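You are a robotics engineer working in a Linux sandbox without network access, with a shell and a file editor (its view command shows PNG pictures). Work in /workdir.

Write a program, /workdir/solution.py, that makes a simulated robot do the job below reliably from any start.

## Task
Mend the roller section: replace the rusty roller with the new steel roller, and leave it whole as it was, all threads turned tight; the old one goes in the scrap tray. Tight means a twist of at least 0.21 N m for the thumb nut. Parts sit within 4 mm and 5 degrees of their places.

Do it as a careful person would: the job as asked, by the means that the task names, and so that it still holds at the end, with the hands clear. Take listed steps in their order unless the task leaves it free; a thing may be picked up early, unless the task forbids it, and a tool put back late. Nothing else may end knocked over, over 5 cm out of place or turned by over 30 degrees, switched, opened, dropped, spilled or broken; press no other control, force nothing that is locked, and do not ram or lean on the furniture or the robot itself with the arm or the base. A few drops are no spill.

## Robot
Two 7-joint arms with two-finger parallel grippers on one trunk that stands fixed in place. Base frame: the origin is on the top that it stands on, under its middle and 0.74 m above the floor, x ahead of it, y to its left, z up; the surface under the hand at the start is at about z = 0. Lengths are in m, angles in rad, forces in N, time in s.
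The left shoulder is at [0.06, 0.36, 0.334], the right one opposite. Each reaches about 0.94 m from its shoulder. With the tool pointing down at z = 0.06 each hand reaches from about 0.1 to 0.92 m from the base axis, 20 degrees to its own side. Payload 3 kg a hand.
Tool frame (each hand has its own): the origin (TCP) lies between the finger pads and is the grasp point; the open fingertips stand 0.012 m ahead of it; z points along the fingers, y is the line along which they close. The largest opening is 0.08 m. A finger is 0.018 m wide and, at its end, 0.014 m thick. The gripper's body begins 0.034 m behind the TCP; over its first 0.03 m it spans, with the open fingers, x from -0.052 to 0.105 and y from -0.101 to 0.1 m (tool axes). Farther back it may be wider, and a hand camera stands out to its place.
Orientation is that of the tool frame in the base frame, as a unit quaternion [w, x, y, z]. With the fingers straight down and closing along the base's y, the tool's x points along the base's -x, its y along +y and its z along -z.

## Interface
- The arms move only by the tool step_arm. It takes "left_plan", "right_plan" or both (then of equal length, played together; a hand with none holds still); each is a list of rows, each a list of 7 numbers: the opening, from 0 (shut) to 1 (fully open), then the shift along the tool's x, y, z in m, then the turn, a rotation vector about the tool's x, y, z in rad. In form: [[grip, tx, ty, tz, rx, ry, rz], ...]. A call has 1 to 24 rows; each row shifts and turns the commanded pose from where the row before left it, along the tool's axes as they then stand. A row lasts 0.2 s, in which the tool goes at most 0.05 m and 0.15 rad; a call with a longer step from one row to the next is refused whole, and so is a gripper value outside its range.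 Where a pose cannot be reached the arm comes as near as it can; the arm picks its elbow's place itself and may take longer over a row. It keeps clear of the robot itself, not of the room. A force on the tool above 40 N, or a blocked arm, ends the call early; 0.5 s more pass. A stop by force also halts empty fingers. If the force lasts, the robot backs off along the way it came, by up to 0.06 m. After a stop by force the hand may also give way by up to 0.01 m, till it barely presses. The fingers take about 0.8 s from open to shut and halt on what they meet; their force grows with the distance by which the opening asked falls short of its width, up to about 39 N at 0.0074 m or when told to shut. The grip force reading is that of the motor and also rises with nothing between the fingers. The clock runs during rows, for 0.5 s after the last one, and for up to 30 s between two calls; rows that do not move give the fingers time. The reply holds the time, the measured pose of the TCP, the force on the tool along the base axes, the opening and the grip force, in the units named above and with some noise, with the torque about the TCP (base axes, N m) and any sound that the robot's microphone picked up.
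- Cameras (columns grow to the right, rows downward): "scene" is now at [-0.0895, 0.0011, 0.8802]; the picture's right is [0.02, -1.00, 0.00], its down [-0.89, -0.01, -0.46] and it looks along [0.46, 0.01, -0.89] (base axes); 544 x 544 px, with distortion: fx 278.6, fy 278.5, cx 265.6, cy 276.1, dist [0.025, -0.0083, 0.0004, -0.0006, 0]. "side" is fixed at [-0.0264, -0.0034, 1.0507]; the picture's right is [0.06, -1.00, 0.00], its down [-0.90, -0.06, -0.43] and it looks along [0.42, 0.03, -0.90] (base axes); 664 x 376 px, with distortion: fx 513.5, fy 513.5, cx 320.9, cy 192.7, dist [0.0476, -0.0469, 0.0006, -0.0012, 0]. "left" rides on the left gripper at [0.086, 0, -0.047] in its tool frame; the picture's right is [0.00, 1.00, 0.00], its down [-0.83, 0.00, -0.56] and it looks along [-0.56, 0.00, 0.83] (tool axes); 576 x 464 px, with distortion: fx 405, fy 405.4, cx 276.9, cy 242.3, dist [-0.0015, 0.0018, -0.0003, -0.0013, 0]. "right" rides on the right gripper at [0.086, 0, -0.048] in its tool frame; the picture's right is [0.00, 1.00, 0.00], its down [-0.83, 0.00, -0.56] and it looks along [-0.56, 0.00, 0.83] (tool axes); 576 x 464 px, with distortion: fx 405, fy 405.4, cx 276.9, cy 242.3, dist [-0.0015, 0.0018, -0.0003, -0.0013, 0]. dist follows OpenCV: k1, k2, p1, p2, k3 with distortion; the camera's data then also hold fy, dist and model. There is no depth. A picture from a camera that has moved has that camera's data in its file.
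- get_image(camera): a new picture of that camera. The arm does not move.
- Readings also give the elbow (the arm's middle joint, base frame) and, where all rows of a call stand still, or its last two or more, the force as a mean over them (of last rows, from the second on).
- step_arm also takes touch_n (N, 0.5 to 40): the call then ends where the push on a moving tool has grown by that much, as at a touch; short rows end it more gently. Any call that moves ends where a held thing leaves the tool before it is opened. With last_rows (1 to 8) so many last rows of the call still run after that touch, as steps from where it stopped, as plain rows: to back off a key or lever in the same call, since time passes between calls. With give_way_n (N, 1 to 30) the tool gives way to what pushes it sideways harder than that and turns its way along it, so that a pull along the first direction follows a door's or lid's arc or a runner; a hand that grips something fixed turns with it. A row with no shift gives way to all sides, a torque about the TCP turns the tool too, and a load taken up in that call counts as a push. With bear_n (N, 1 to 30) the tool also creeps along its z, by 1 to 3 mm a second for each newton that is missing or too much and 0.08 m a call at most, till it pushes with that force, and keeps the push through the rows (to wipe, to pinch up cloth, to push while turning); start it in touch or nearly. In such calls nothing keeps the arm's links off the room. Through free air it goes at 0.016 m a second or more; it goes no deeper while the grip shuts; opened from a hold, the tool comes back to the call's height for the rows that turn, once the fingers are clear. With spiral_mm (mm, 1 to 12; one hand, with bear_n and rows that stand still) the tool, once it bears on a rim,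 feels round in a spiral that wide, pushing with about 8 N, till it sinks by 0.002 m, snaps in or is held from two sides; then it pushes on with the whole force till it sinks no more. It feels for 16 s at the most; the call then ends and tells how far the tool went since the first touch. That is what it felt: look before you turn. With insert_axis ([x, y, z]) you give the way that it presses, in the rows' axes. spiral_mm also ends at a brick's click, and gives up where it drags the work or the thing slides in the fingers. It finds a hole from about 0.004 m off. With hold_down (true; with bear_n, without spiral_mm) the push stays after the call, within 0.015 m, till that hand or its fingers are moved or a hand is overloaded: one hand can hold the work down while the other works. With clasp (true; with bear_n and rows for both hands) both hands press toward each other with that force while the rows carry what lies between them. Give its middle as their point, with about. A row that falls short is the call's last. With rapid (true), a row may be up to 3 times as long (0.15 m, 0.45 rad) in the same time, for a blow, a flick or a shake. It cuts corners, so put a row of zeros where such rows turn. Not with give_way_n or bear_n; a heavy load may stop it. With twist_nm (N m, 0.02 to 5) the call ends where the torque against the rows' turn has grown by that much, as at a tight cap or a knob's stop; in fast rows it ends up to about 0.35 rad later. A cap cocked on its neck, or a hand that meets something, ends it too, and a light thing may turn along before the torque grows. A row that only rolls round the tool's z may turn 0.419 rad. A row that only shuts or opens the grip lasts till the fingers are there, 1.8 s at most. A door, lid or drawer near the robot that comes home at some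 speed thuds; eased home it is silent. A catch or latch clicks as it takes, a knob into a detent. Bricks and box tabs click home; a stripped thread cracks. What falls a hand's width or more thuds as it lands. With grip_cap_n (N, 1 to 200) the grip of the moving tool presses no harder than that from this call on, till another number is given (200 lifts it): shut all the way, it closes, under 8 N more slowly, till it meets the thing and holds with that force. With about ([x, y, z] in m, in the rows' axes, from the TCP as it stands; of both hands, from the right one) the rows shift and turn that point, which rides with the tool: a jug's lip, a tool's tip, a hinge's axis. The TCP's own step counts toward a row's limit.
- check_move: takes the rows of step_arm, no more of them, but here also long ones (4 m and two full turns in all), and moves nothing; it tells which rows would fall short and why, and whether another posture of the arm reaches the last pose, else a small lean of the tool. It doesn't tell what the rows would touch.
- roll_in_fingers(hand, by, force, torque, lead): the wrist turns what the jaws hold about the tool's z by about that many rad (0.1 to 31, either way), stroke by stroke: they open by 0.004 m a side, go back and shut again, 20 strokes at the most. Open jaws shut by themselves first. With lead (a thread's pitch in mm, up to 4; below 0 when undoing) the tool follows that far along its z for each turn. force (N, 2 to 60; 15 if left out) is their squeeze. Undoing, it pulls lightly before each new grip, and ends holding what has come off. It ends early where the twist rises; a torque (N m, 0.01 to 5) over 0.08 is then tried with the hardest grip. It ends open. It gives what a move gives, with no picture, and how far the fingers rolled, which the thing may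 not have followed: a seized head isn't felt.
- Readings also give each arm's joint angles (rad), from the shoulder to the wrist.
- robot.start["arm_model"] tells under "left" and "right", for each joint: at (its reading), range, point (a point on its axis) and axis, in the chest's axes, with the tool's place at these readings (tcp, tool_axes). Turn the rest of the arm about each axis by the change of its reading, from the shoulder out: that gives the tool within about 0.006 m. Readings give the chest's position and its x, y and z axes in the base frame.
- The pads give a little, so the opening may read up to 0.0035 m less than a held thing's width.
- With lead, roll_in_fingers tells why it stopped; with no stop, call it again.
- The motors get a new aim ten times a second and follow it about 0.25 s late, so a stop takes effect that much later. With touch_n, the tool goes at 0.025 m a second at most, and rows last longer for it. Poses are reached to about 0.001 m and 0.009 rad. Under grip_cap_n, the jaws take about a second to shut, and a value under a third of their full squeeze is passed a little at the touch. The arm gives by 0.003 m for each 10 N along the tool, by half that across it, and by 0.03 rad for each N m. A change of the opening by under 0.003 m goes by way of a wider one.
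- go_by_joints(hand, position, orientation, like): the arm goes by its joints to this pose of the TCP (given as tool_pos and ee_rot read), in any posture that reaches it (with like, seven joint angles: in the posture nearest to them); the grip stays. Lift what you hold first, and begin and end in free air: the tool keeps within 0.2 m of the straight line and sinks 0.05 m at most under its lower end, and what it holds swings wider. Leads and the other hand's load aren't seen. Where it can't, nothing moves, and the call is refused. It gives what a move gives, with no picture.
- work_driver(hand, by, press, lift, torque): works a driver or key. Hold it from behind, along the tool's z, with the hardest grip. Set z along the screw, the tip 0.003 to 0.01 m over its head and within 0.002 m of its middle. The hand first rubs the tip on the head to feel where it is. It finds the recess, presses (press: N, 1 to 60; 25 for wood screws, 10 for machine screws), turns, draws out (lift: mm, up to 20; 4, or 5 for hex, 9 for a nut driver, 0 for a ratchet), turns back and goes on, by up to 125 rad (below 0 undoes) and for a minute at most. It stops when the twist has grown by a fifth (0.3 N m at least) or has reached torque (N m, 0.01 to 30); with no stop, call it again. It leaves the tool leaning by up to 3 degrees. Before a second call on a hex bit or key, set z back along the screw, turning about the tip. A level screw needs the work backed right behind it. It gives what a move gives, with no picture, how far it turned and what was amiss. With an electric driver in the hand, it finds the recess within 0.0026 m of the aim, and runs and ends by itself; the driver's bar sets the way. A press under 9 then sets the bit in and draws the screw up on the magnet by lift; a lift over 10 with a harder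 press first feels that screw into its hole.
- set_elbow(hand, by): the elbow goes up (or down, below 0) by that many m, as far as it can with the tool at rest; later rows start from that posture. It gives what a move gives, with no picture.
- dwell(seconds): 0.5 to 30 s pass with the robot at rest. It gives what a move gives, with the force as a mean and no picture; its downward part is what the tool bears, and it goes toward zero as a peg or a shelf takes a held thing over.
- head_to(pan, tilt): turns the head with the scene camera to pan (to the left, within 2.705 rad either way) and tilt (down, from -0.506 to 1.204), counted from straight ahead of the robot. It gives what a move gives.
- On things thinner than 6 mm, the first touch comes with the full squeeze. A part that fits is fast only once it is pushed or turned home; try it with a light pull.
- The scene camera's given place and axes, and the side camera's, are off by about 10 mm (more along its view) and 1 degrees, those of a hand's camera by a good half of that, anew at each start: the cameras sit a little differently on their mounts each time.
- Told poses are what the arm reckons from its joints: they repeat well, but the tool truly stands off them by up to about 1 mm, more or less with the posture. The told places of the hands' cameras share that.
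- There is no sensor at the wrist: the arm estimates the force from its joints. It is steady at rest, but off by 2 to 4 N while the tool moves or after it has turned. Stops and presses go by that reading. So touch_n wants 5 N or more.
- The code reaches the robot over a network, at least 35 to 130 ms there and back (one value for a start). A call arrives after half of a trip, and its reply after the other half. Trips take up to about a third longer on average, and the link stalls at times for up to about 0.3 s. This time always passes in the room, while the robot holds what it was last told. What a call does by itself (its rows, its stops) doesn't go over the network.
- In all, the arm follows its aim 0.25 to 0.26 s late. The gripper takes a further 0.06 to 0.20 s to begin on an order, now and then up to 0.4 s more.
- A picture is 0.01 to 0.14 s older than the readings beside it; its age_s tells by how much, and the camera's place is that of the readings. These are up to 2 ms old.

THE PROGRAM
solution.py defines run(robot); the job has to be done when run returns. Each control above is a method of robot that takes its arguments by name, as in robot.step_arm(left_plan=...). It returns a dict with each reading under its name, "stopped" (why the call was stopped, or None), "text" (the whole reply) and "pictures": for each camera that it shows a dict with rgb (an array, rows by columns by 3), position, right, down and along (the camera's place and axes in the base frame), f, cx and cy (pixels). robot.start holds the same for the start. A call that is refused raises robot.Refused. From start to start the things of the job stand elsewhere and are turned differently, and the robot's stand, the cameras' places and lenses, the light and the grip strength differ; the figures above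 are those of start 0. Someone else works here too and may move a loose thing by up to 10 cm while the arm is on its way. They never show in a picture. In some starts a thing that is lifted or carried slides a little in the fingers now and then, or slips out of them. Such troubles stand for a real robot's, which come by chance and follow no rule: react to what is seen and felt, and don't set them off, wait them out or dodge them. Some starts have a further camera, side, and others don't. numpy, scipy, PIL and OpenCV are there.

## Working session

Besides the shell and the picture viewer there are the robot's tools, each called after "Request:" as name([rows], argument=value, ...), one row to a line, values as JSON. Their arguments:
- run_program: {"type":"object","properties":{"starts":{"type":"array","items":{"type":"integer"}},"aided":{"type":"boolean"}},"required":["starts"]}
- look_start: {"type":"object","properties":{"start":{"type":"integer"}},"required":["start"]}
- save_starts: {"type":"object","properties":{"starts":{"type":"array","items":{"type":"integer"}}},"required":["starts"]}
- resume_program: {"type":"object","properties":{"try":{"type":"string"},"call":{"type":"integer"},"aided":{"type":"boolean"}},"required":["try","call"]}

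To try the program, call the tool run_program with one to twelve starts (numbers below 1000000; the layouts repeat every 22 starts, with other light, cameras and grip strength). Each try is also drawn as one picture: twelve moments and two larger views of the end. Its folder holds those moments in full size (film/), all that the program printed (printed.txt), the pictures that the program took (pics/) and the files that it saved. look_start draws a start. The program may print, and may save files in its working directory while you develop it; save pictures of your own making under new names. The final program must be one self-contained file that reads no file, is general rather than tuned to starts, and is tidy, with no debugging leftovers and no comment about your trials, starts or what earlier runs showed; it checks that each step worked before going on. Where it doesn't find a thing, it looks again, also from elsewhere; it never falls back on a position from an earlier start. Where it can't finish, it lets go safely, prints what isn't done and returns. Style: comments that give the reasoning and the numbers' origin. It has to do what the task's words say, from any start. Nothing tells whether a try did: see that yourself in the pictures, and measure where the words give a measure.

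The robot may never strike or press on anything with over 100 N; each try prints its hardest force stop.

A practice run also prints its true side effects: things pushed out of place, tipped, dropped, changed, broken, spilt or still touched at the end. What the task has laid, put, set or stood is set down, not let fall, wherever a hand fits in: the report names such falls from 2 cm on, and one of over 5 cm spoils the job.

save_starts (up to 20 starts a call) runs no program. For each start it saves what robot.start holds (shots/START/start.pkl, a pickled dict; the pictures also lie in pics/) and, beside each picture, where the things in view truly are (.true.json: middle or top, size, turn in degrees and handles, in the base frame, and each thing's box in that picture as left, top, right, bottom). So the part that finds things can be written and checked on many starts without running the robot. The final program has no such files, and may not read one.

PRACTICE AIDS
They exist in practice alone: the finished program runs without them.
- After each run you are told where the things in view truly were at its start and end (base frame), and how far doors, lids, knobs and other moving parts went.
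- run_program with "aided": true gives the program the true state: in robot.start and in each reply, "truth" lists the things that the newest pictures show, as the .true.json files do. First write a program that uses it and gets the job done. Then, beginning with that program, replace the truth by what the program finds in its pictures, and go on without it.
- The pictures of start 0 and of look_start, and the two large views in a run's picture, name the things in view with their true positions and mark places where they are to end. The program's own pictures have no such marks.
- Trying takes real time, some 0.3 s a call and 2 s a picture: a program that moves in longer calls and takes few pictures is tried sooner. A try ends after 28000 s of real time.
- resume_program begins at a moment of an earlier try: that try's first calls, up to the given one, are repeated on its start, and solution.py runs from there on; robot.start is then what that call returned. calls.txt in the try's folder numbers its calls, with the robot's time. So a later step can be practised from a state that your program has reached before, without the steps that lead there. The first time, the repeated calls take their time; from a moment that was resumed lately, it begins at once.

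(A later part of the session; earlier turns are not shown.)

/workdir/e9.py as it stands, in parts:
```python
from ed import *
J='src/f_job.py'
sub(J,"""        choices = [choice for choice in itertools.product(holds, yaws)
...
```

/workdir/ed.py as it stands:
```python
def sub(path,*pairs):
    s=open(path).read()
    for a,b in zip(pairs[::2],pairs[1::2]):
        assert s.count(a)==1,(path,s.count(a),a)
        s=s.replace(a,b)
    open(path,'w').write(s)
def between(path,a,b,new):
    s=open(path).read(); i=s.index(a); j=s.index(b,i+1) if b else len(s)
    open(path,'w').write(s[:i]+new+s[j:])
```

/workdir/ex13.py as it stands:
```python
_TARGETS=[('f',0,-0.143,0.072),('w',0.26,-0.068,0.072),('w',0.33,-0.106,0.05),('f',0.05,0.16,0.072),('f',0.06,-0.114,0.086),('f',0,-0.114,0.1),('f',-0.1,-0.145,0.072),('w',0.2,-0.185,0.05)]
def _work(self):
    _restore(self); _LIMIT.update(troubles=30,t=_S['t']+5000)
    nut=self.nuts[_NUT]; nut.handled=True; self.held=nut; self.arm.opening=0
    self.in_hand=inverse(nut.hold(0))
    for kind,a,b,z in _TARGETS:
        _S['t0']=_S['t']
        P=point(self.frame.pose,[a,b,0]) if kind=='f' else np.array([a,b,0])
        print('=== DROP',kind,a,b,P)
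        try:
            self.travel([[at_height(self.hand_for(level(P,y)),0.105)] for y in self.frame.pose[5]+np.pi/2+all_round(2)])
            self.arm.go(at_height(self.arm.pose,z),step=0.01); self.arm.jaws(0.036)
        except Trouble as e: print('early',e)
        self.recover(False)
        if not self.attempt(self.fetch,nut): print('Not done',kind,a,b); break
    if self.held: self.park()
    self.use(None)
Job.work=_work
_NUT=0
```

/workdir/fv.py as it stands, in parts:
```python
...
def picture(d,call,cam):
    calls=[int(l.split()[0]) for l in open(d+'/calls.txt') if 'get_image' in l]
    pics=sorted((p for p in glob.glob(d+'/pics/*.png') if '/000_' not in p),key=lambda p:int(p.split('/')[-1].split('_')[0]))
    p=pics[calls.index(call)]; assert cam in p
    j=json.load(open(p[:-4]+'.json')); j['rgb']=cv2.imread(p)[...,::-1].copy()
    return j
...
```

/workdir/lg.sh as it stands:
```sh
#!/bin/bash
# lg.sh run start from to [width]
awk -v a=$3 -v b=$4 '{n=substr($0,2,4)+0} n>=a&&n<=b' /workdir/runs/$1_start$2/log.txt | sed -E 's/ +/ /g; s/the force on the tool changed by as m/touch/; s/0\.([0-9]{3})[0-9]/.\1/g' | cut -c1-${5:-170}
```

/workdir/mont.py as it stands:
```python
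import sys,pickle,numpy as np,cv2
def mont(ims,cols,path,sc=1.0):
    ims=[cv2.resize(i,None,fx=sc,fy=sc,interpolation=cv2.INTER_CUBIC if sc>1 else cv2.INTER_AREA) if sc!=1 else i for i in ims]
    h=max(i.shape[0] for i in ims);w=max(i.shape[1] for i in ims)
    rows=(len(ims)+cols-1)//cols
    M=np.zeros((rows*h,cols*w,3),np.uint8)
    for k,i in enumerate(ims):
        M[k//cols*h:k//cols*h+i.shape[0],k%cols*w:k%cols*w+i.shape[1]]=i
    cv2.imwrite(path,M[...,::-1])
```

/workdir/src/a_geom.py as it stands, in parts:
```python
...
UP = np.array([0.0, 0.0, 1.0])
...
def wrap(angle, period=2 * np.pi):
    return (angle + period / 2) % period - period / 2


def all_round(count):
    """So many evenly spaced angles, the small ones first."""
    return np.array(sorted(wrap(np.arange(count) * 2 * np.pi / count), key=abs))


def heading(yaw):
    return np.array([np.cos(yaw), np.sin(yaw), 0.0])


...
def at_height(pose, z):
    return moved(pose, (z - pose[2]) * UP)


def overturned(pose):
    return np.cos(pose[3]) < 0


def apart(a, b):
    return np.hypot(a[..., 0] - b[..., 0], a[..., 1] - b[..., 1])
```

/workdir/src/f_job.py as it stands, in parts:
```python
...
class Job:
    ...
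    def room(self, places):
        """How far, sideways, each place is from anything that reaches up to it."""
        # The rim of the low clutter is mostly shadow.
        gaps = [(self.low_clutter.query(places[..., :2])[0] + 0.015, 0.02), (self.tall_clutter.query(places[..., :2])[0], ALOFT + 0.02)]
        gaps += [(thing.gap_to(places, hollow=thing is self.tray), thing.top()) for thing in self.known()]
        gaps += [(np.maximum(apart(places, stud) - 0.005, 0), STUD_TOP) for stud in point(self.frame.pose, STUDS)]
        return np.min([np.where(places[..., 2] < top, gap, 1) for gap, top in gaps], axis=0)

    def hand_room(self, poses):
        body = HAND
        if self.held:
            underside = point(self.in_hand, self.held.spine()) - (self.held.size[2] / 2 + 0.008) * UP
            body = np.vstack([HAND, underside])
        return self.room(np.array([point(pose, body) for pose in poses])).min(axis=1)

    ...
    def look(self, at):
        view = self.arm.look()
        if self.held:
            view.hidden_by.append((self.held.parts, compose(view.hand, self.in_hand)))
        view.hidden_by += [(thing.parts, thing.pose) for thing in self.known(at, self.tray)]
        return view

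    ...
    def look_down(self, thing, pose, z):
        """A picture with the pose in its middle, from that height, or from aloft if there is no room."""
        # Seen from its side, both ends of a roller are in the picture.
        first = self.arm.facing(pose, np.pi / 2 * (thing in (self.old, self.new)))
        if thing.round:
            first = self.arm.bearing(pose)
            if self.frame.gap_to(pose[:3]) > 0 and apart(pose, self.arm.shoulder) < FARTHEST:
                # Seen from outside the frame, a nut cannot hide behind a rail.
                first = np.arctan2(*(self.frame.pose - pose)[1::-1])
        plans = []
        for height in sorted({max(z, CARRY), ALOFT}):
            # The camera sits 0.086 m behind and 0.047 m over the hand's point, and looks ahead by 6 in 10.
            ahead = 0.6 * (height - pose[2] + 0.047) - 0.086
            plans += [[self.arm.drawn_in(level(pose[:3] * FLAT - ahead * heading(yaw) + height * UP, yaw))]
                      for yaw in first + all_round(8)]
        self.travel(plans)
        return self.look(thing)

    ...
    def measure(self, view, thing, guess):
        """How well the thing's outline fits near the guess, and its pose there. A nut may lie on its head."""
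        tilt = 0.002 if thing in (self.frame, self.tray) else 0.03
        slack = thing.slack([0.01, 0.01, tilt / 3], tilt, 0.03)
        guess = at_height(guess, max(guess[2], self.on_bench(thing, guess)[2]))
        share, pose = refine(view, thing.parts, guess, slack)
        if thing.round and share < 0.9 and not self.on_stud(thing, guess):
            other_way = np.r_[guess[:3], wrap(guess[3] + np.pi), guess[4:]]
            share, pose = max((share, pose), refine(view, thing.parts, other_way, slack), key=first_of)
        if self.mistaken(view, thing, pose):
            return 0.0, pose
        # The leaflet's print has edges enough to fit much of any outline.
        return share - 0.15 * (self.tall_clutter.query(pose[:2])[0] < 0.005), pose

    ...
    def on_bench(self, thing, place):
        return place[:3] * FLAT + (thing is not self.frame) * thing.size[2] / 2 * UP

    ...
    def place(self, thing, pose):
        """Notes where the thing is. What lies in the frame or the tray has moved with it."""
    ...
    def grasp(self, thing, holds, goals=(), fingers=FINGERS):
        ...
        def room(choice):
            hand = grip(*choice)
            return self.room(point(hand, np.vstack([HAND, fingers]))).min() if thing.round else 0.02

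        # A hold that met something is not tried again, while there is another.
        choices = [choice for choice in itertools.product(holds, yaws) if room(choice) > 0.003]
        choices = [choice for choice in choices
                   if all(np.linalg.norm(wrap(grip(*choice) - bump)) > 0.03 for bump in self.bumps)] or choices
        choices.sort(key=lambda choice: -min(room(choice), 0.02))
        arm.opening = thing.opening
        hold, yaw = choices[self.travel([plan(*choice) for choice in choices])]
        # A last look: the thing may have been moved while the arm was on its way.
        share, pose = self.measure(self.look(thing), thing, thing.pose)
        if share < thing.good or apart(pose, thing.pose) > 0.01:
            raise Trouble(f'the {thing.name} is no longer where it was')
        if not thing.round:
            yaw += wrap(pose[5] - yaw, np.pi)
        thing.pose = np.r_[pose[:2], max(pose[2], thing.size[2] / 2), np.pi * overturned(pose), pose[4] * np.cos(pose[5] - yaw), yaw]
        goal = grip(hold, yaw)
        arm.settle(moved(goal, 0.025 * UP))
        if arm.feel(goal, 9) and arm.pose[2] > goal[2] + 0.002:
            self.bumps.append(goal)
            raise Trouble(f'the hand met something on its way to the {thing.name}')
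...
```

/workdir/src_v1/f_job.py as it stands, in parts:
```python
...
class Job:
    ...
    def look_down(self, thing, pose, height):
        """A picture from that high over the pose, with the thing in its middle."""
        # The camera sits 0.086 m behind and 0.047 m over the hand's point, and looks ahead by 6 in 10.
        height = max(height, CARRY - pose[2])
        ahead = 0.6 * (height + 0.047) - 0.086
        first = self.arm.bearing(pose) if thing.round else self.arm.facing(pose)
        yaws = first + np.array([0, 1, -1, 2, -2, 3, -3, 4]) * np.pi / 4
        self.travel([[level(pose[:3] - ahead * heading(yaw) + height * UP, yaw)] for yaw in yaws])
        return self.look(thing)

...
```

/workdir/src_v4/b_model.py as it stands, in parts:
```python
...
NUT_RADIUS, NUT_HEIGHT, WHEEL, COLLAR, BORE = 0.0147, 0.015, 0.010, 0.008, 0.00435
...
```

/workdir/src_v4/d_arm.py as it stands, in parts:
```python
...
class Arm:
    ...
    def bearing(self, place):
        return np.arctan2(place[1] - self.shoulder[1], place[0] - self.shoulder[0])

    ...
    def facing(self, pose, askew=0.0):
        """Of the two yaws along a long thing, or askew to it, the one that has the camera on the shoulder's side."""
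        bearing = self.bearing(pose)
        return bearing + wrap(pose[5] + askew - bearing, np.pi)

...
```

Request:
resume_program(try="030_start179", call=197, aided=true)

```text
start 179: the program ran to its end; ended at 611 s after 93 calls; force stops 0; side effects: none; picture: runs/033_start179/film.png
truly, at the start (base frame, m): roller section frame middle [0.285, 0.085, 0.039], turned -84.0 degrees; steel roller middle [0.173, 0.074, 0.045], turned -84.0 degrees; steel roller middle [0.357, 0.388, 0.028], turned -74.0 degrees; steel roller middle [0.322, 0.089, 0.045], turned -84.0 degrees; steel roller middle [0.397, 0.096, 0.045], turned -84.0 degrees; yellow keeper bar middle [0.273, 0.199, 0.057], turned -84.0 degrees; yellow keeper bar middle [0.296, -0.028, 0.057], turned -84.0 degrees; thumb nut middle [0.273, 0.199, 0.072], turned -84.0 degrees; thumb nut middle [0.296, -0.028, 0.072], turned -84.0 degrees; rusty roller middle [0.248, 0.081, 0.045], turned -84.0 degrees; scrap tray top [0.313, -0.144, 0.004], turned 0.0 degrees; tool box lid middle [0.689, 0.52, 0.167], turned to -0.0 degrees (shut 0.0, open 105.0); leaflet middle [0.616, -0.015, 0.133], turned -81.0 degrees; roller cradle middle [0.357, 0.388, 0.01], turned -74.0 degrees; tool box middle [0.69, 0.52, 0.062], turned -92.0 degrees
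truly, at the end (base frame, m): roller section frame middle [0.285, 0.085, 0.039], turned -84.0 degrees; steel roller middle [0.173, 0.074, 0.045], turned -84.0 degrees; steel roller middle [0.357, 0.388, 0.028], turned -74.0 degrees; steel roller middle [0.322, 0.089, 0.045], turned -84.0 degrees; steel roller middle [0.397, 0.097, 0.045], turned -84.0 degrees; yellow keeper bar middle [0.273, 0.199, 0.057], turned -84.0 degrees; yellow keeper bar middle [0.296, -0.028, 0.057], turned -84.0 degrees; thumb nut middle [0.266, 0.335, 0.008], turned -133.0 degrees; thumb nut middle [0.294, -0.055, 0.008], turned -69.0 degrees; rusty roller middle [0.247, 0.081, 0.045], turned -84.0 degrees; scrap tray top [0.313, -0.144, 0.004], turned 0.0 degrees
truly, parts that move: tool box lid turns from 0 (shut) to 105 (open) degrees: -0 at the start, -0 to -0 on the way, -0 at the end
[ 213   443] Trouble: the thumb nut is no longer where it was.
[ 223   463] Trouble: the thumb nut is no longer where it was.
[ 242   506] Trouble: the thumb nut is no longer where it was.
[ 252   526] Trouble: the thumb nut is no longer where it was.
[ 272   574] Trouble: the thumb nut is no longer where it was.
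[ 282   594] Trouble: the thumb nut is no longer where it was.
[ 290   611] Not done f 0 -0.143
[ 290   611] END cpu 14
```

```bash
cd /workdir && ./lg.sh 033 179 0 300 190; ls runs/033_start179/pics | head -20; sed -n 20,80p fv.py
```

```text
[ 199 415] === DROP f 0 -0.143 [ 0.299 -0.057 0. ]
[ 204 429] recover left
[ 209 434] measure thumb nut 0.85 [ 0.294 -0.055 0.008 -0.001 -0.005 -4.618] d [-4.8 2.1 0.7 -0.9 -5.5 -0. ] ERR [-0. -0.4 0.2] 0.0 tilt 0 | 0:34/44 2:12/12
[ 213 443] measure thumb nut 0.00 [ 0.294 -0.055 0.008 -0.001 -0.005 -4.618] d [0. 0. 0. 0. 0. 0.] ERR [-0. -0.4 0.2] 0.0 tilt 0 | 
[ 213 443] Trouble: the thumb nut is no longer where it was.
[ 213 443] recover left
[ 219 454] measure thumb nut 0.90 [ 0.294 -0.055 0.008 -0.002 -0.01 -4.618] d [ 0.1 0.6 -0.3 -1.4 -4.8 -0. ] ERR [ 0. 0.1 -0.1] 0.0 tilt 0 | 0:38/45 2:12/12
[ 223 463] measure thumb nut 0.00 [ 0.294 -0.055 0.008 -0.002 -0.01 -4.618] d [0. 0. 0. 0. 0. 0.] ERR [ 0. 0.1 -0.1] 0.0 tilt 0 | 
[ 223 463] Trouble: the thumb nut is no longer where it was.
[ 223 463] recover left
[ 238 497] measure thumb nut 0.85 [ 0.294 -0.055 0.008 -0.003 -0.014 -4.618] d [-0.1 0.1 -0.2 -0.6 -3.9 -0. ] ERR [-0.1 0.2 -0.3] 0.0 tilt 0 | 0:38/45 2:11/12
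[ 242 506] measure thumb nut 0.00 [ 0.294 -0.055 0.008 -0.003 -0.014 -4.618] d [0. 0. 0. 0. 0. 0.] ERR [-0.1 0.2 -0.3] 0.0 tilt 0 | 
[ 242 506] Trouble: the thumb nut is no longer where it was.
[ 242 506] recover left
[ 248 517] measure thumb nut 0.87 [ 0.294 -0.055 0.008 -0.003 -0.018 -4.618] d [ 0.3 -0.3 0.3 -0.1 -4.3 -0. ] ERR [ 0.2 -0.1 -0. ] 0.0 tilt 0 | 0:36/45 2:12/12
[ 252 526] measure thumb nut 0.00 [ 0.294 -0.055 0.008 -0.003 -0.018 -4.618] d [0. 0. 0. 0. 0. 0.] ERR [ 0.2 -0.1 -0. ] 0.0 tilt 0 | 
[ 252 526] Trouble: the thumb nut is no longer where it was.
[ 252 526] recover left
[ 268 565] measure thumb nut 0.90 [ 0.294 -0.055 0.008 -0.003 -0.022 -4.618] d [ 0. 0. 0.1 0.2 -3.5 -0. ] ERR [ 0.2 -0. 0.1] 0.0 tilt 0 | 0:38/45 2:12/12
[ 272 574] measure thumb nut 0.00 [ 0.294 -0.055 0.008 -0.003 -0.022 -4.618] d [0. 0. 0. 0. 0. 0.] ERR [ 0.2 -0. 0.1] 0.0 tilt 0 | 
[ 272 574] Trouble: the thumb nut is no longer where it was.
[ 272 574] recover left
[ 278 585] measure thumb nut 0.87 [ 0.294 -0.055 0.008 -0.004 -0.026 -4.618] d [-0.3 0.1 -0.2 -0.7 -3.7 -0. ] ERR [-0.1 0. -0.1] 0.0 tilt 0 | 0:36/45 2:12/12
[ 282 594] measure thumb nut 0.00 [ 0.294 -0.055 0.008 -0.004 -0.026 -4.618] d [0. 0. 0. 0. 0. 0.] ERR [-0.1 0. -0.1] 0.0 tilt 0 | 
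[ 282 594] Trouble: the thumb nut is no longer where it was.
[ 282 594] recover left
[ 290 611] Not done f 0 -0.143
[ 290 611] END cpu 14
235_left.json
235_left.png
236_right.json
236_right.png
247_left.json
247_left.png
251_left.json
251_left.png
257_left.json
257_left.png
262_left.json
262_left.png
278_left.json
278_left.png
282_left.json
282_left.png
289_left.json
289_left.png
293_left.json
293_left.png
    v=View(picture(f['dir'],*f['shot']),f['mount']); v.hand=compose(v.told,f['in_camera'])
    fingers=[Part(box([0,s*(f['gap']/2+0.016),0.011],[0.026,0.03,0.05])) for s in (-1,1)]
    v.hidden_by.append((fingers,v.hand)); i=f['thing'][0]
    if f['by']=='check_hold': return v.within(v.hand)
    if f['held'] is not None: v.hidden_by.append((partsof(f,f['held']),compose(v.hand,f['in_hand'])))
    if f['idle'] and occl: v.hidden_by+=[(partsof(f,k),p) for k,p in enumerate(f['poses']) if p is not None and k not in (i,1,f['held'])]
    return v
def draw(view,parts,pose,sc=1,crop=None):
    places,pixels,normals,which=outline(view,parts,pose); miss=edge_offsets(view,parts,pixels,normals,which,2)
    im=cv2.resize(view.rgb.astype(np.uint8),None,fx=sc,fy=sc,interpolation=cv2.INTER_CUBIC)
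    for p,m in zip(pixels,miss):
        c=(0,255,0) if abs(m)<0.7 else (0,120,255) if abs(m)<1.5 else (255,0,0) if np.isfinite(m) else (255,0,255)
        cv2.circle(im,tuple(np.round(((p+0.5)*sc-0.5)*16).astype(int)),20,c,-1,cv2.LINE_AA,4)
    if crop:
        c=np.clip((view.project(pose[None,:3])[0][0]*sc).astype(int),crop,np.array(im.shape[1::-1])-crop); im=im[c[1]-crop:c[1]+crop,c[0]-crop:c[0]+crop].copy()
    return im
def label(im,t): cv2.putText(im,t,(3,14),0,0.5,(0,255,255),1); return im
def best_per_shot(F):
    B={}
    for f in F:
        k=(f['dir'],f['shot'],f['name'])
        if k not in B or f['out'][2]>B[k]['out'][2]: B[k]=f
    return list(B.values())
def truth_of(f,name,near):
    N={'new':'steel roller','old':'rusty roller','frame':'roller section frame','tray':'scrap tray','nut':'thumb nut','keeper':'yellow keeper bar'}[name.rstrip('01')]
    T=[t for t in f['truth'] if t['name']==N and 'centre' in t]
    if not T: return None
    t=min(T,key=lambda t:np.linalg.norm(np.array(t['centre'])-near[:3]))
    yaw=np.radians(t['yaw']+(90 if name.rstrip('01') in('frame','keeper') else 0)); yaw=near[5]+wrap(yaw-near[5],np.pi)
    return np.r_[np.array(t['centre'])*([1,1,0] if name=='frame' else 1),0,0,yaw],t['tilt']
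def per(v,parts,pose):
    _,px,n,w=outline(v,parts,pose); m=edge_offsets(v,parts,px,n,w,2)
    return ' '.join('%d:%d/%d'%(i,(abs(m[w==i])<1.5).sum(),(w==i).sum()) for i in np.unique(w))
```

```bash
cd /workdir && python3 - <<'E'
from ed import *
between('src/f_job.py',"        # Seen from its side, both ends of a roller","        plans = []\n        for height",
'''        # Seen from its side, both ends of a roller are in the picture.
        yaws = self.arm.facing(pose, np.pi / 2 * (thing in (self.old, self.new))) + all_round(8)
        if thing.round:
            # A nut can hide behind a rail or the tray's wall.
            yaws = sorted(self.arm.bearing(pose) + all_round(16),
                          key=lambda yaw: -min(self.sight(pose, pose[:3] + 0.15 * UP - 0.09 * heading(yaw)), 0.04))[:8]
''')
sub('src/f_job.py',"for yaw in first + all_round(8)]","for yaw in yaws]",
"""    def hand_room(self, poses):""",'''    def sight(self, place, eye):
        """By how much the line of sight to a nut at that place clears what else is there."""
        return self.room(np.linspace(place[:3] + NUT_HEIGHT * UP, eye, 30)).min()

    def hand_room(self, poses):''',
"""        share, pose = self.measure(self.look(thing), thing, thing.pose)
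        if share < thing.good or apart(pose, thing.pose) > 0.01:
            raise""","""        view = self.look(thing)
        share, pose = self.measure(view, thing, thing.pose)
        if thing.round and share < 0.8 and self.sight(thing.pose, view.eye) < 0.01:
            pose = thing.pose
        elif share < thing.good or apart(pose, thing.pose) > 0.01:
            raise""",
"""        # A last look: the thing may have been moved while the arm was on its way.
""","""        # A last look, unless a rail is in the way: the thing may have been moved while the arm was on its way.
""",
"""        guess = at_height(guess, max(guess[2], self.on_bench(thing, guess)[2]))
""","""        guess = at_height(guess, max(guess[2], self.on_bench(thing, guess)[2]))
        if thing.round:
            guess[3:5] = np.pi * overturned(guess), 0
""",
"other_way = np.r_[guess[:3], wrap(guess[3] + np.pi), guess[4:]]","other_way = np.r_[guess[:3], np.pi - guess[3], guess[4:]]")
E
python3 res.py 030_start179 197 left 'x:nut0' ex13.py >/dev/null
```

```text
(no output)
```

Request:
resume_program(try="030_start179", call=197, aided=true)

```text
start 179: the program ran to its end; ended at 1017 s after 292 calls; force stops 0; side effects: none; picture: runs/034_start179/film.png
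truly, at the start (base frame, m): roller section frame middle [0.285, 0.085, 0.039], turned -84.0 degrees; steel roller middle [0.173, 0.074, 0.045], turned -84.0 degrees; steel roller middle [0.357, 0.388, 0.028], turned -74.0 degrees; steel roller middle [0.322, 0.089, 0.045], turned -84.0 degrees; steel roller middle [0.397, 0.096, 0.045], turned -84.0 degrees; yellow keeper bar middle [0.273, 0.199, 0.057], turned -84.0 degrees; yellow keeper bar middle [0.296, -0.028, 0.057], turned -84.0 degrees; thumb nut middle [0.273, 0.199, 0.072], turned -84.0 degrees; thumb nut middle [0.296, -0.028, 0.072], turned -84.0 degrees; rusty roller middle [0.248, 0.081, 0.045], turned -84.0 degrees; scrap tray top [0.313, -0.144, 0.004], turned 0.0 degrees; tool box lid middle [0.689, 0.52, 0.167], turned to -0.0 degrees (shut 0.0, open 105.0); leaflet middle [0.616, -0.015, 0.133], turned -81.0 degrees; roller cradle middle [0.357, 0.388, 0.01], turned -74.0 degrees; tool box middle [0.69, 0.52, 0.062], turned -92.0 degrees
truly, at the end (base frame, m): roller section frame middle [0.285, 0.085, 0.039], turned -84.0 degrees; steel roller middle [0.173, 0.074, 0.045], turned -84.0 degrees; steel roller middle [0.357, 0.388, 0.028], turned -74.0 degrees; steel roller middle [0.322, 0.089, 0.045], turned -84.0 degrees; steel roller middle [0.397, 0.097, 0.045], turned -84.0 degrees; yellow keeper bar middle [0.273, 0.199, 0.057], turned -84.0 degrees; yellow keeper bar middle [0.296, -0.028, 0.057], turned -84.0 degrees; thumb nut middle [0.266, 0.335, 0.008], turned -133.0 degrees; thumb nut middle [0.314, -0.066, 0.015], turned -149.0 degrees; rusty roller middle [0.247, 0.081, 0.045], turned -84.0 degrees; scrap tray top [0.313, -0.144, 0.004], turned 0.0 degrees
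truly, parts that move: tool box lid turns from 0 (shut) to 105 (open) degrees: -0 at the start, -0 to -0 on the way, -0 at the end
[ 353   715] Trouble: the thumb nut was not found.
[ 489  1017] Not done: ABORT
[ 489  1017] END cpu 95
```

```bash
cd /workdir; ./lg.sh 034 179 0 290 170 | grep -v unreach; ls runs/034_start179/pics/*.png | sed 's/.*\///' | head -24 | tr '\n' ' '
```

```text
[ 199 415] === DROP f 0 -0.143 [ 0.299 -0.057 0. ]
[ 204 429] recover left
[ 210 441] measure thumb nut 0.19 [ 0.305 -0.056 0.013 3.14 0.001 -4.618] d [ 6.3 1.5 5.2 3140.5 1.2 0. ] ERR [-8.8 9.7 -2.3] 0.0 tilt 90 | 0:9/44 3:1/12
[ 210 441] best_fit thumb nut 0.21 [ 0.228 0.022 0.008 3.142 -0.001 -0. ] ERR [-86.2 88. -7.1] 0.0 tilt 90
[ 213 446] best_fit thumb nut 0.40 [ 0.188 -0.198 0.006 -0. -0. 0. ] ERR [-126.4 -132.5 -9.3] 0.0 tilt 90
[ 213 446] best_fit thumb nut 0.50 [ 0.415 -0.021 0.072 0. -0. 0. ] ERR [101.2 45.4 56.7] 0.0 tilt 90
[ 213 446] overview left
[ 220 462] head_matches thumb nut [0.15 0.2 0. ] ERR [-117. -131. -0.5] 0.0 tilt 0 ; [ 0.17 -0.04 0. ] ERR [-144. 30. -7.5] 0.0 tilt 90
[ 230 479] best_fit thumb nut 0.16 [ 0.054 0.282 0.007 0. -0. 0. ] ERR [-212.4 -52.8 -1.1] 0.0 tilt 0
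[ 230 479] best_fit thumb nut 0.54 [ 0.148 0.19 0.07 -0. -0. 0. ] ERR [-118. -145.2 62.4] 0.0 tilt 0
[ 242 513] best_fit thumb nut 0.84 [ 0.323 -0.071 0.006 0. -0. 0. ] ERR [ 9.5 -5.1 -9. ] 0.0 tilt 90
[ 242 513] best_fit thumb nut 0.52 [ 0.261 -0.044 0.073 3.141 -0. 0. ] ERR [-53. 22.4 58.3] 0.0 tilt 90
[ 245 521] measure thumb nut 0.30 [ 0.313 -0.065 0.013 -0.002 -0.001 -0. ] d [-10.8 6. 6.9 -2.7 -1. -0. ] ERR [-1.3 0.8 -2.1] 0.0 tilt 90 | 0:16/48 2:4/13
[ 245 521] best_fit thumb nut 0.34 [ 0.316 -0.065 0.016 3.141 -0.001 0. ] ERR [2. 0.8 0.7] 0.0 tilt 90
[ 257 550] best_fit thumb nut 0.48 [ 0.603 0.079 0.009 3.142 -0.001 -0. ] ERR [289.2 145. -6.2] 0.0 tilt 90
[ 257 550] best_fit thumb nut 0.55 [ 0.288 0.192 0.072 3.142 -0. 0. ] ERR [ 22.4 -143.1 63.7] 0.0 tilt 0
[ 263 557] best_fit thumb nut 0.69 [ 0.359 0.322 0.009 3.141 -0. 0. ] ERR [ 92.6 -13.4 0.6] 0.0 tilt 0
[ 263 557] best_fit thumb nut 0.35 [ 0.125 0.655 0.079 -0.001 -0. -0. ] ERR [-140.9 320.5 71.2] 0.0 tilt 0
[ 275 587] measure thumb nut 0.25 [ 0.358 0.32 0.006 0. -0. 0. ] d [ -0.5 -1.4 -2.7 -3141. 0.2 -0. ] ERR [ 92.1 -14.9 -2.2] 0.0 tilt 0 | 0:9/27 2:1/9
[ 275 587] best_fit thumb nut 0.38 [ 0.338 0.395 0.008 3.142 -0.001 -0. ] ERR [72.5 60.1 0.2] 0.0 tilt 0
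[ 278 594] best_fit thumb nut 0.27 [ 0.631 0.383 0.007 0. 0. -0. ] ERR [365.4 47.7 -0.9] 0.0 tilt 0
[ 278 594] best_fit thumb nut 0.39 [0.407 0.307 0.073 3.141 0. 0. ] ERR [141.5 -28.4 64.9] 0.0 tilt 0
[ 289 623] best_fit thumb nut 0.68 [0.355 0.329 0.009 3.142 0. 0. ] ERR [88.7 -6. 0.8] 0.0 tilt 0
[ 289 623] best_fit thumb nut 0.61 [0.293 0.361 0.071 0. 0. 0. ] ERR [27. 26.1 63.4] 0.0 tilt 0
236_left.png 237_right.png 249_left.png 252_left.png 260_scene.png 270_right.png 283_left.png 287_left.png 300_right.png 306_right.png 319_left.png 322_left.png 334_right.png 347_left.png 371_left.png 374_left.png 378_left.png 381_left.png 390_left.png 401_right.png 416_left.png 419_left.png 426_scene.png 436_right.png 
```

```bash
cd /workdir; ls; wc -l src/*.py; cat mk.sh; cat ex13.py
```

```text
__pycache__
dbg.py
e1.py
e2.py
e3.py
e4.py
e5.py
e6.py
e7.py
e8.py
e9.py
ed.py
ex1.py
ex10.py
ex11.py
ex12.py
ex13.py
ex2.py
ex3.py
ex4.py
ex5.py
ex6.py
ex7.py
ex8.py
ex9.py
exc.py
fv.py
kin.py
lay.py
lg.sh
lib0.py
lib1.py
lib2.py
mk.sh
mont.py
off.py
pics
prep.py
res.py
runs
shots
show.py
solution.py
src
src_old
src_v1
src_v2
src_v3
src_v4
start0
t1.py
t10.py
t11.py
t12.py
t13.py
t14.py
t15.py
t16.py
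t17.py
t18.py
t19.py
t2.py
t20.py
t21.py
t22.py
t23.py
t24.py
t25.py
t26.py
t27.py
t28.py
t29.py
t3.py
t30.py
t31.py
t32.py
t33.py
t34.py
t4.py
t5.py
t6.py
t7.py
t8.py
t9.py
tl.py
v
vt.py
x1.py
   78 src/a_geom.py
  123 src/b_model.py
  266 src/c_vision.py
  193 src/d_arm.py
   68 src/e_things.py
  715 src/f_job.py
 1443 total
#!/bin/bash
cd /workdir; cat src/*.py $@ > solution.py; python3 -m py_compile solution.py && python3 -m pyflakes solution.py 2>/dev/null | grep -v redefinition; wc -l solution.py
_TARGETS=[('f',0,-0.143,0.072),('w',0.26,-0.068,0.072),('w',0.33,-0.106,0.05),('f',0.05,0.16,0.072),('f',0.06,-0.114,0.086),('f',0,-0.114,0.1),('f',-0.1,-0.145,0.072),('w',0.2,-0.185,0.05)]
def _work(self):
    _restore(self); _LIMIT.update(troubles=30,t=_S['t']+5000)
    nut=self.nuts[_NUT]; nut.handled=True; self.held=nut; self.arm.opening=0
    self.in_hand=inverse(nut.hold(0))
    for kind,a,b,z in _TARGETS:
        _S['t0']=_S['t']
        P=point(self.frame.pose,[a,b,0]) if kind=='f' else np.array([a,b,0])
        print('=== DROP',kind,a,b,P)
        try:
            self.travel([[at_height(self.hand_for(level(P,y)),0.105)] for y in self.frame.pose[5]+np.pi/2+all_round(2)])
            self.arm.go(at_height(self.arm.pose,z),step=0.01); self.arm.jaws(0.036)
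        except Trouble as e: print('early',e)
        self.recover(False)
        if not self.attempt(self.fetch,nut): print('Not done',kind,a,b); break
    if self.held: self.park()
    self.use(None)
Job.work=_work
_NUT=0
```

```bash
cd /workdir; cat src/a_geom.py src/b_model.py
```

```text
import contextlib
import copy
import itertools

import cv2
import numpy as np
from scipy.spatial import ConvexHull, cKDTree
from scipy.spatial.transform import Rotation

UP = np.array([0.0, 0.0, 1.0])
FLAT = np.array([1.0, 1.0, 0.0])


def first_of(pair):
    return pair[0]


def turn(vector):
    return Rotation.from_rotvec(vector).as_matrix()


def about_z(angle):
    return turn(UP * angle)


def wrap(angle, period=2 * np.pi):
    return (angle + period / 2) % period - period / 2


def all_round(count):
    """So many evenly spaced angles, the small ones first."""
    return np.array(sorted(wrap(np.arange(count) * 2 * np.pi / count), key=abs))


def heading(yaw):
    return np.array([np.cos(yaw), np.sin(yaw), 0.0])


def rotation(pose):
    """A pose is [x, y, z, roll, pitch, yaw]; a long thing lies along its own x."""
    return Rotation.from_euler('xyz', pose[3:]).as_matrix()


def pose_of(place, axes):
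    return np.r_[place, Rotation.from_matrix(axes).as_euler('xyz')]


def point(pose, local):
    return pose[:3] + np.asarray(local, float) @ rotation(pose).T


def compose(outer, inner):
    return pose_of(point(outer, inner[:3]), rotation(outer) @ rotation(inner))


def inverse(pose):
    return pose_of(-pose[:3] @ rotation(pose), rotation(pose).T)


def level(place, yaw):
    return np.r_[place, 0.0, 0.0, yaw]


def moved(pose, shift):
    return np.r_[pose[:3] + shift, pose[3:]]


def at_height(pose, z):
    return moved(pose, (z - pose[2]) * UP)


def overturned(pose):
    return np.cos(pose[3]) < 0


def apart(a, b):
    return np.hypot(a[..., 0] - b[..., 0], a[..., 1] - b[..., 1])


# The parts' sizes in m, from fitting these outlines to close pictures of them.
KEEPER = np.array([0.300, 0.0219, 0.014])
PIN_U, PIN_HOLE, STUD_HOLE = 0.136, 0.00345, 0.0047
NUT_RADIUS, NUT_HEIGHT, WHEEL, COLLAR, BORE = 0.0147, 0.015, 0.010, 0.008, 0.00435
ROLLER_RADIUS, BODY, CAP_RADIUS, CAP_END, STUB_RADIUS, STUB_END = 0.020, 0.099, 0.019, 0.101, 0.005, 0.118
TRAY = np.array([0.290, 0.120, 0.040])
RAIL = np.array([0.300, 0.022, 0.050])
RAIL_V, AXLE_Z, KEEPER_Z, FRAME_TOP, NUT_Z, STUD_TOP = 0.114, 0.045, 0.057, 0.065, 0.072, 0.078
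PITCH, THREAD = 0.00125, 6.1 * 2 * np.pi  # a nut's travel for each turn, and its turn from loose to tight
SLOTS = (-0.1125, -0.0375, 0.0375, 0.1125)
STUDS = np.array([[0, -RAIL_V, 0], [0, RAIL_V, 0]])
BENCH = np.array([0.35, 0.0, 0.0])  # the middle of the bench that both arms reach


class Part:
    """A convex piece of a thing. Its outline is looked for in the named colour channels, from afar in the first.

    sign is +1 where the inside is higher in them, -1 where lower, 0 if either.
    A part with no channel only hides others; one that is not solid hides nothing.
    """

    def __init__(self, corners, channels='', sign=0, solid=True):
        self.corners, self.channels, self.sign = corners, channels.split(), sign
        self.planes = np.unique(ConvexHull(corners).equations.round(7), axis=0) if solid else None

    def rim(self, view, pose):
        """Points along its outline, clockwise in the picture."""
        corners = point(pose, self.corners)
        pixels, ahead = view.project(corners)
        if ahead.sum() < 3:
            return corners[:0]
        hull = cv2.convexHull(pixels[ahead].astype(np.float32), clockwise=False, returnPoints=False)[:, 0]
        return corners[ahead][np.r_[hull, hull[0]]]


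class Sleeve(Part):
    """One border of the half of a roller's body that faces the camera.

    Borders 0 and 2 are the long edges; 1 and 3 are the arcs where the body meets the dark end caps.
    """

    def __init__(self, middle, axis, border, channels):
        body = rings(middle, axis, [(-BODY, ROLLER_RADIUS), (BODY, ROLLER_RADIUS)])
        super().__init__(body, channels, border % 2, solid=border == 0)
        self.middle, self.axis, self.border = middle, axis, border

    def rim(self, view, pose):
        _, y, z = np.roll(point(inverse(pose), view.eye) - self.middle, -self.axis)
        spread = np.arccos(min(ROLLER_RADIUS / np.hypot(y, z), 1))
        sense, run = (1 if self.border < 2 else -1), np.linspace(-1, 1, 17)
        along, across, radius = (BODY + 0.001, 0.9 * run, CAP_RADIUS) if self.border % 2 else (BODY * run, -1, ROLLER_RADIUS)
        angle = np.arctan2(z, y) + sense * spread * across + 0 * run
        local = np.c_[sense * along + 0 * run, radius * np.cos(angle), radius * np.sin(angle)]
        places = point(pose, np.roll(local, self.axis, axis=1) + self.middle)
        return places[view.project(places)[1]]


def box(middle, size):
    # Corners every 15 mm or so, for a long box may reach behind a hand camera.
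    along = np.linspace(-0.5, 0.5, 2 + int(size[0] / 0.015))
    return np.array(list(itertools.product(along, (-0.5, 0.5), (-0.5, 0.5)))) * size + middle


def rings(middle, axis, profile):
    """Corners of a round piece; profile lists (place along the axis, radius)."""
    angle = np.linspace(0, 2 * np.pi, 40, endpoint=False)
    ring = np.c_[np.zeros(40), np.cos(angle), np.sin(angle)]
    return np.roll(np.vstack([ring * r + [s, 0, 0] for s, r in profile]), axis, axis=1) + middle


def disc(middle, at, radius, channels, sign):
    return Part(rings(middle, 2, [(at, radius)]), channels, sign, solid=False)


def keeper_parts(middle=np.zeros(3)):
    holes = ((-PIN_U, PIN_HOLE), (0, STUD_HOLE), (PIN_U, PIN_HOLE))
    return [Part(box(middle, KEEPER), 'yellow', 1)] + [
        disc(middle + [u, 0, 0], face * KEEPER[2] / 2, radius, 'yellow', -1)
        for u, radius in holes for face in (-1, 1)]


def nut_parts(middle=np.zeros(3)):
    """The knurled wheel, the collar under it, and both mouths of the bore."""
    r, top = NUT_RADIUS, NUT_HEIGHT / 2
    low = top - WHEEL
    wheel = Part(rings(middle, 2, [(low, r - 0.0005), (low + 0.0007, r), (top - 0.0009, r), (top, r - 0.0005)]), 'yellow')
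    # The bore begins 0.8 mm in, under a countersink, and must not be hidden by the face round it.
    mouth = top - 0.0008
    wheel.planes = Part(rings(middle, 2, [(low, r), (mouth, r)])).planes
    collar = Part(rings(middle, 2, [(-mouth, COLLAR), (low, COLLAR)]))
    return [wheel, collar] + [disc(middle, face * mouth, BORE, 'light', -1) for face in (1, -1)]


def roller_parts(middle=np.zeros(3), axis=0, channels='light red'):
    stub = np.array([(CAP_END, STUB_RADIUS), (STUB_END - 0.001, STUB_RADIUS), (STUB_END, STUB_RADIUS - 0.001)])
    return ([Sleeve(middle, axis, border, channels) for border in range(4)]
            + [Part(rings(middle, axis, stub * [end, 1]), 'light red') for end in (1, -1)])


def tray_parts():
    corner = rings(np.zeros(3), 2, [(-TRAY[2] / 2, 0.014), (TRAY[2] / 2, 0.014)])
    return [Part(corner + np.sign(corner) * (TRAY / 2 - 0.014) * FLAT, 'red', 1)]


def bare_frame_parts(slots):
    """The frame with its keepers off, and with rollers in these slots."""
    parts = [part for u in slots for part in roller_parts(np.array([u, 0, AXLE_Z]), 1)]
    for stud in STUDS:
        # A stud's foot mirrors the dark rail, and a rail's inner edges lie in shadow: both are left out.
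        shaft = Part(rings(stud, 2, [(0.064, 0.004), (STUD_TOP - 0.001, 0.004), (STUD_TOP, 0.003)]), 'light yellow')
        shadow = Part(box(stud * (1 - RAIL[1] / 2 / RAIL_V) + RAIL[2] / 2 * UP, [RAIL[0], 0.003, RAIL[2] + 0.003]))
        parts += [shaft, disc(stud, STUD_TOP, 0.003, 'light', 0), Part(box(stud + RAIL[2] / 2 * UP, RAIL), 'light red'), shadow]
    return parts


def whole_frame_parts():
    """The frame as it is found. Its yellow and brass parts have the sharpest outlines."""
    parts = [Part(rings([u, 0, AXLE_Z], 1, [(-0.1025, 0.0205), (0.1025, 0.0205)])) for u in SLOTS]
    for stud in STUDS:
        parts += keeper_parts(stud + KEEPER_Z * UP) + nut_parts(stud + NUT_Z * UP)
        parts.append(disc(stud, STUD_TOP, 0.003, 'light', 1))
    return parts
```

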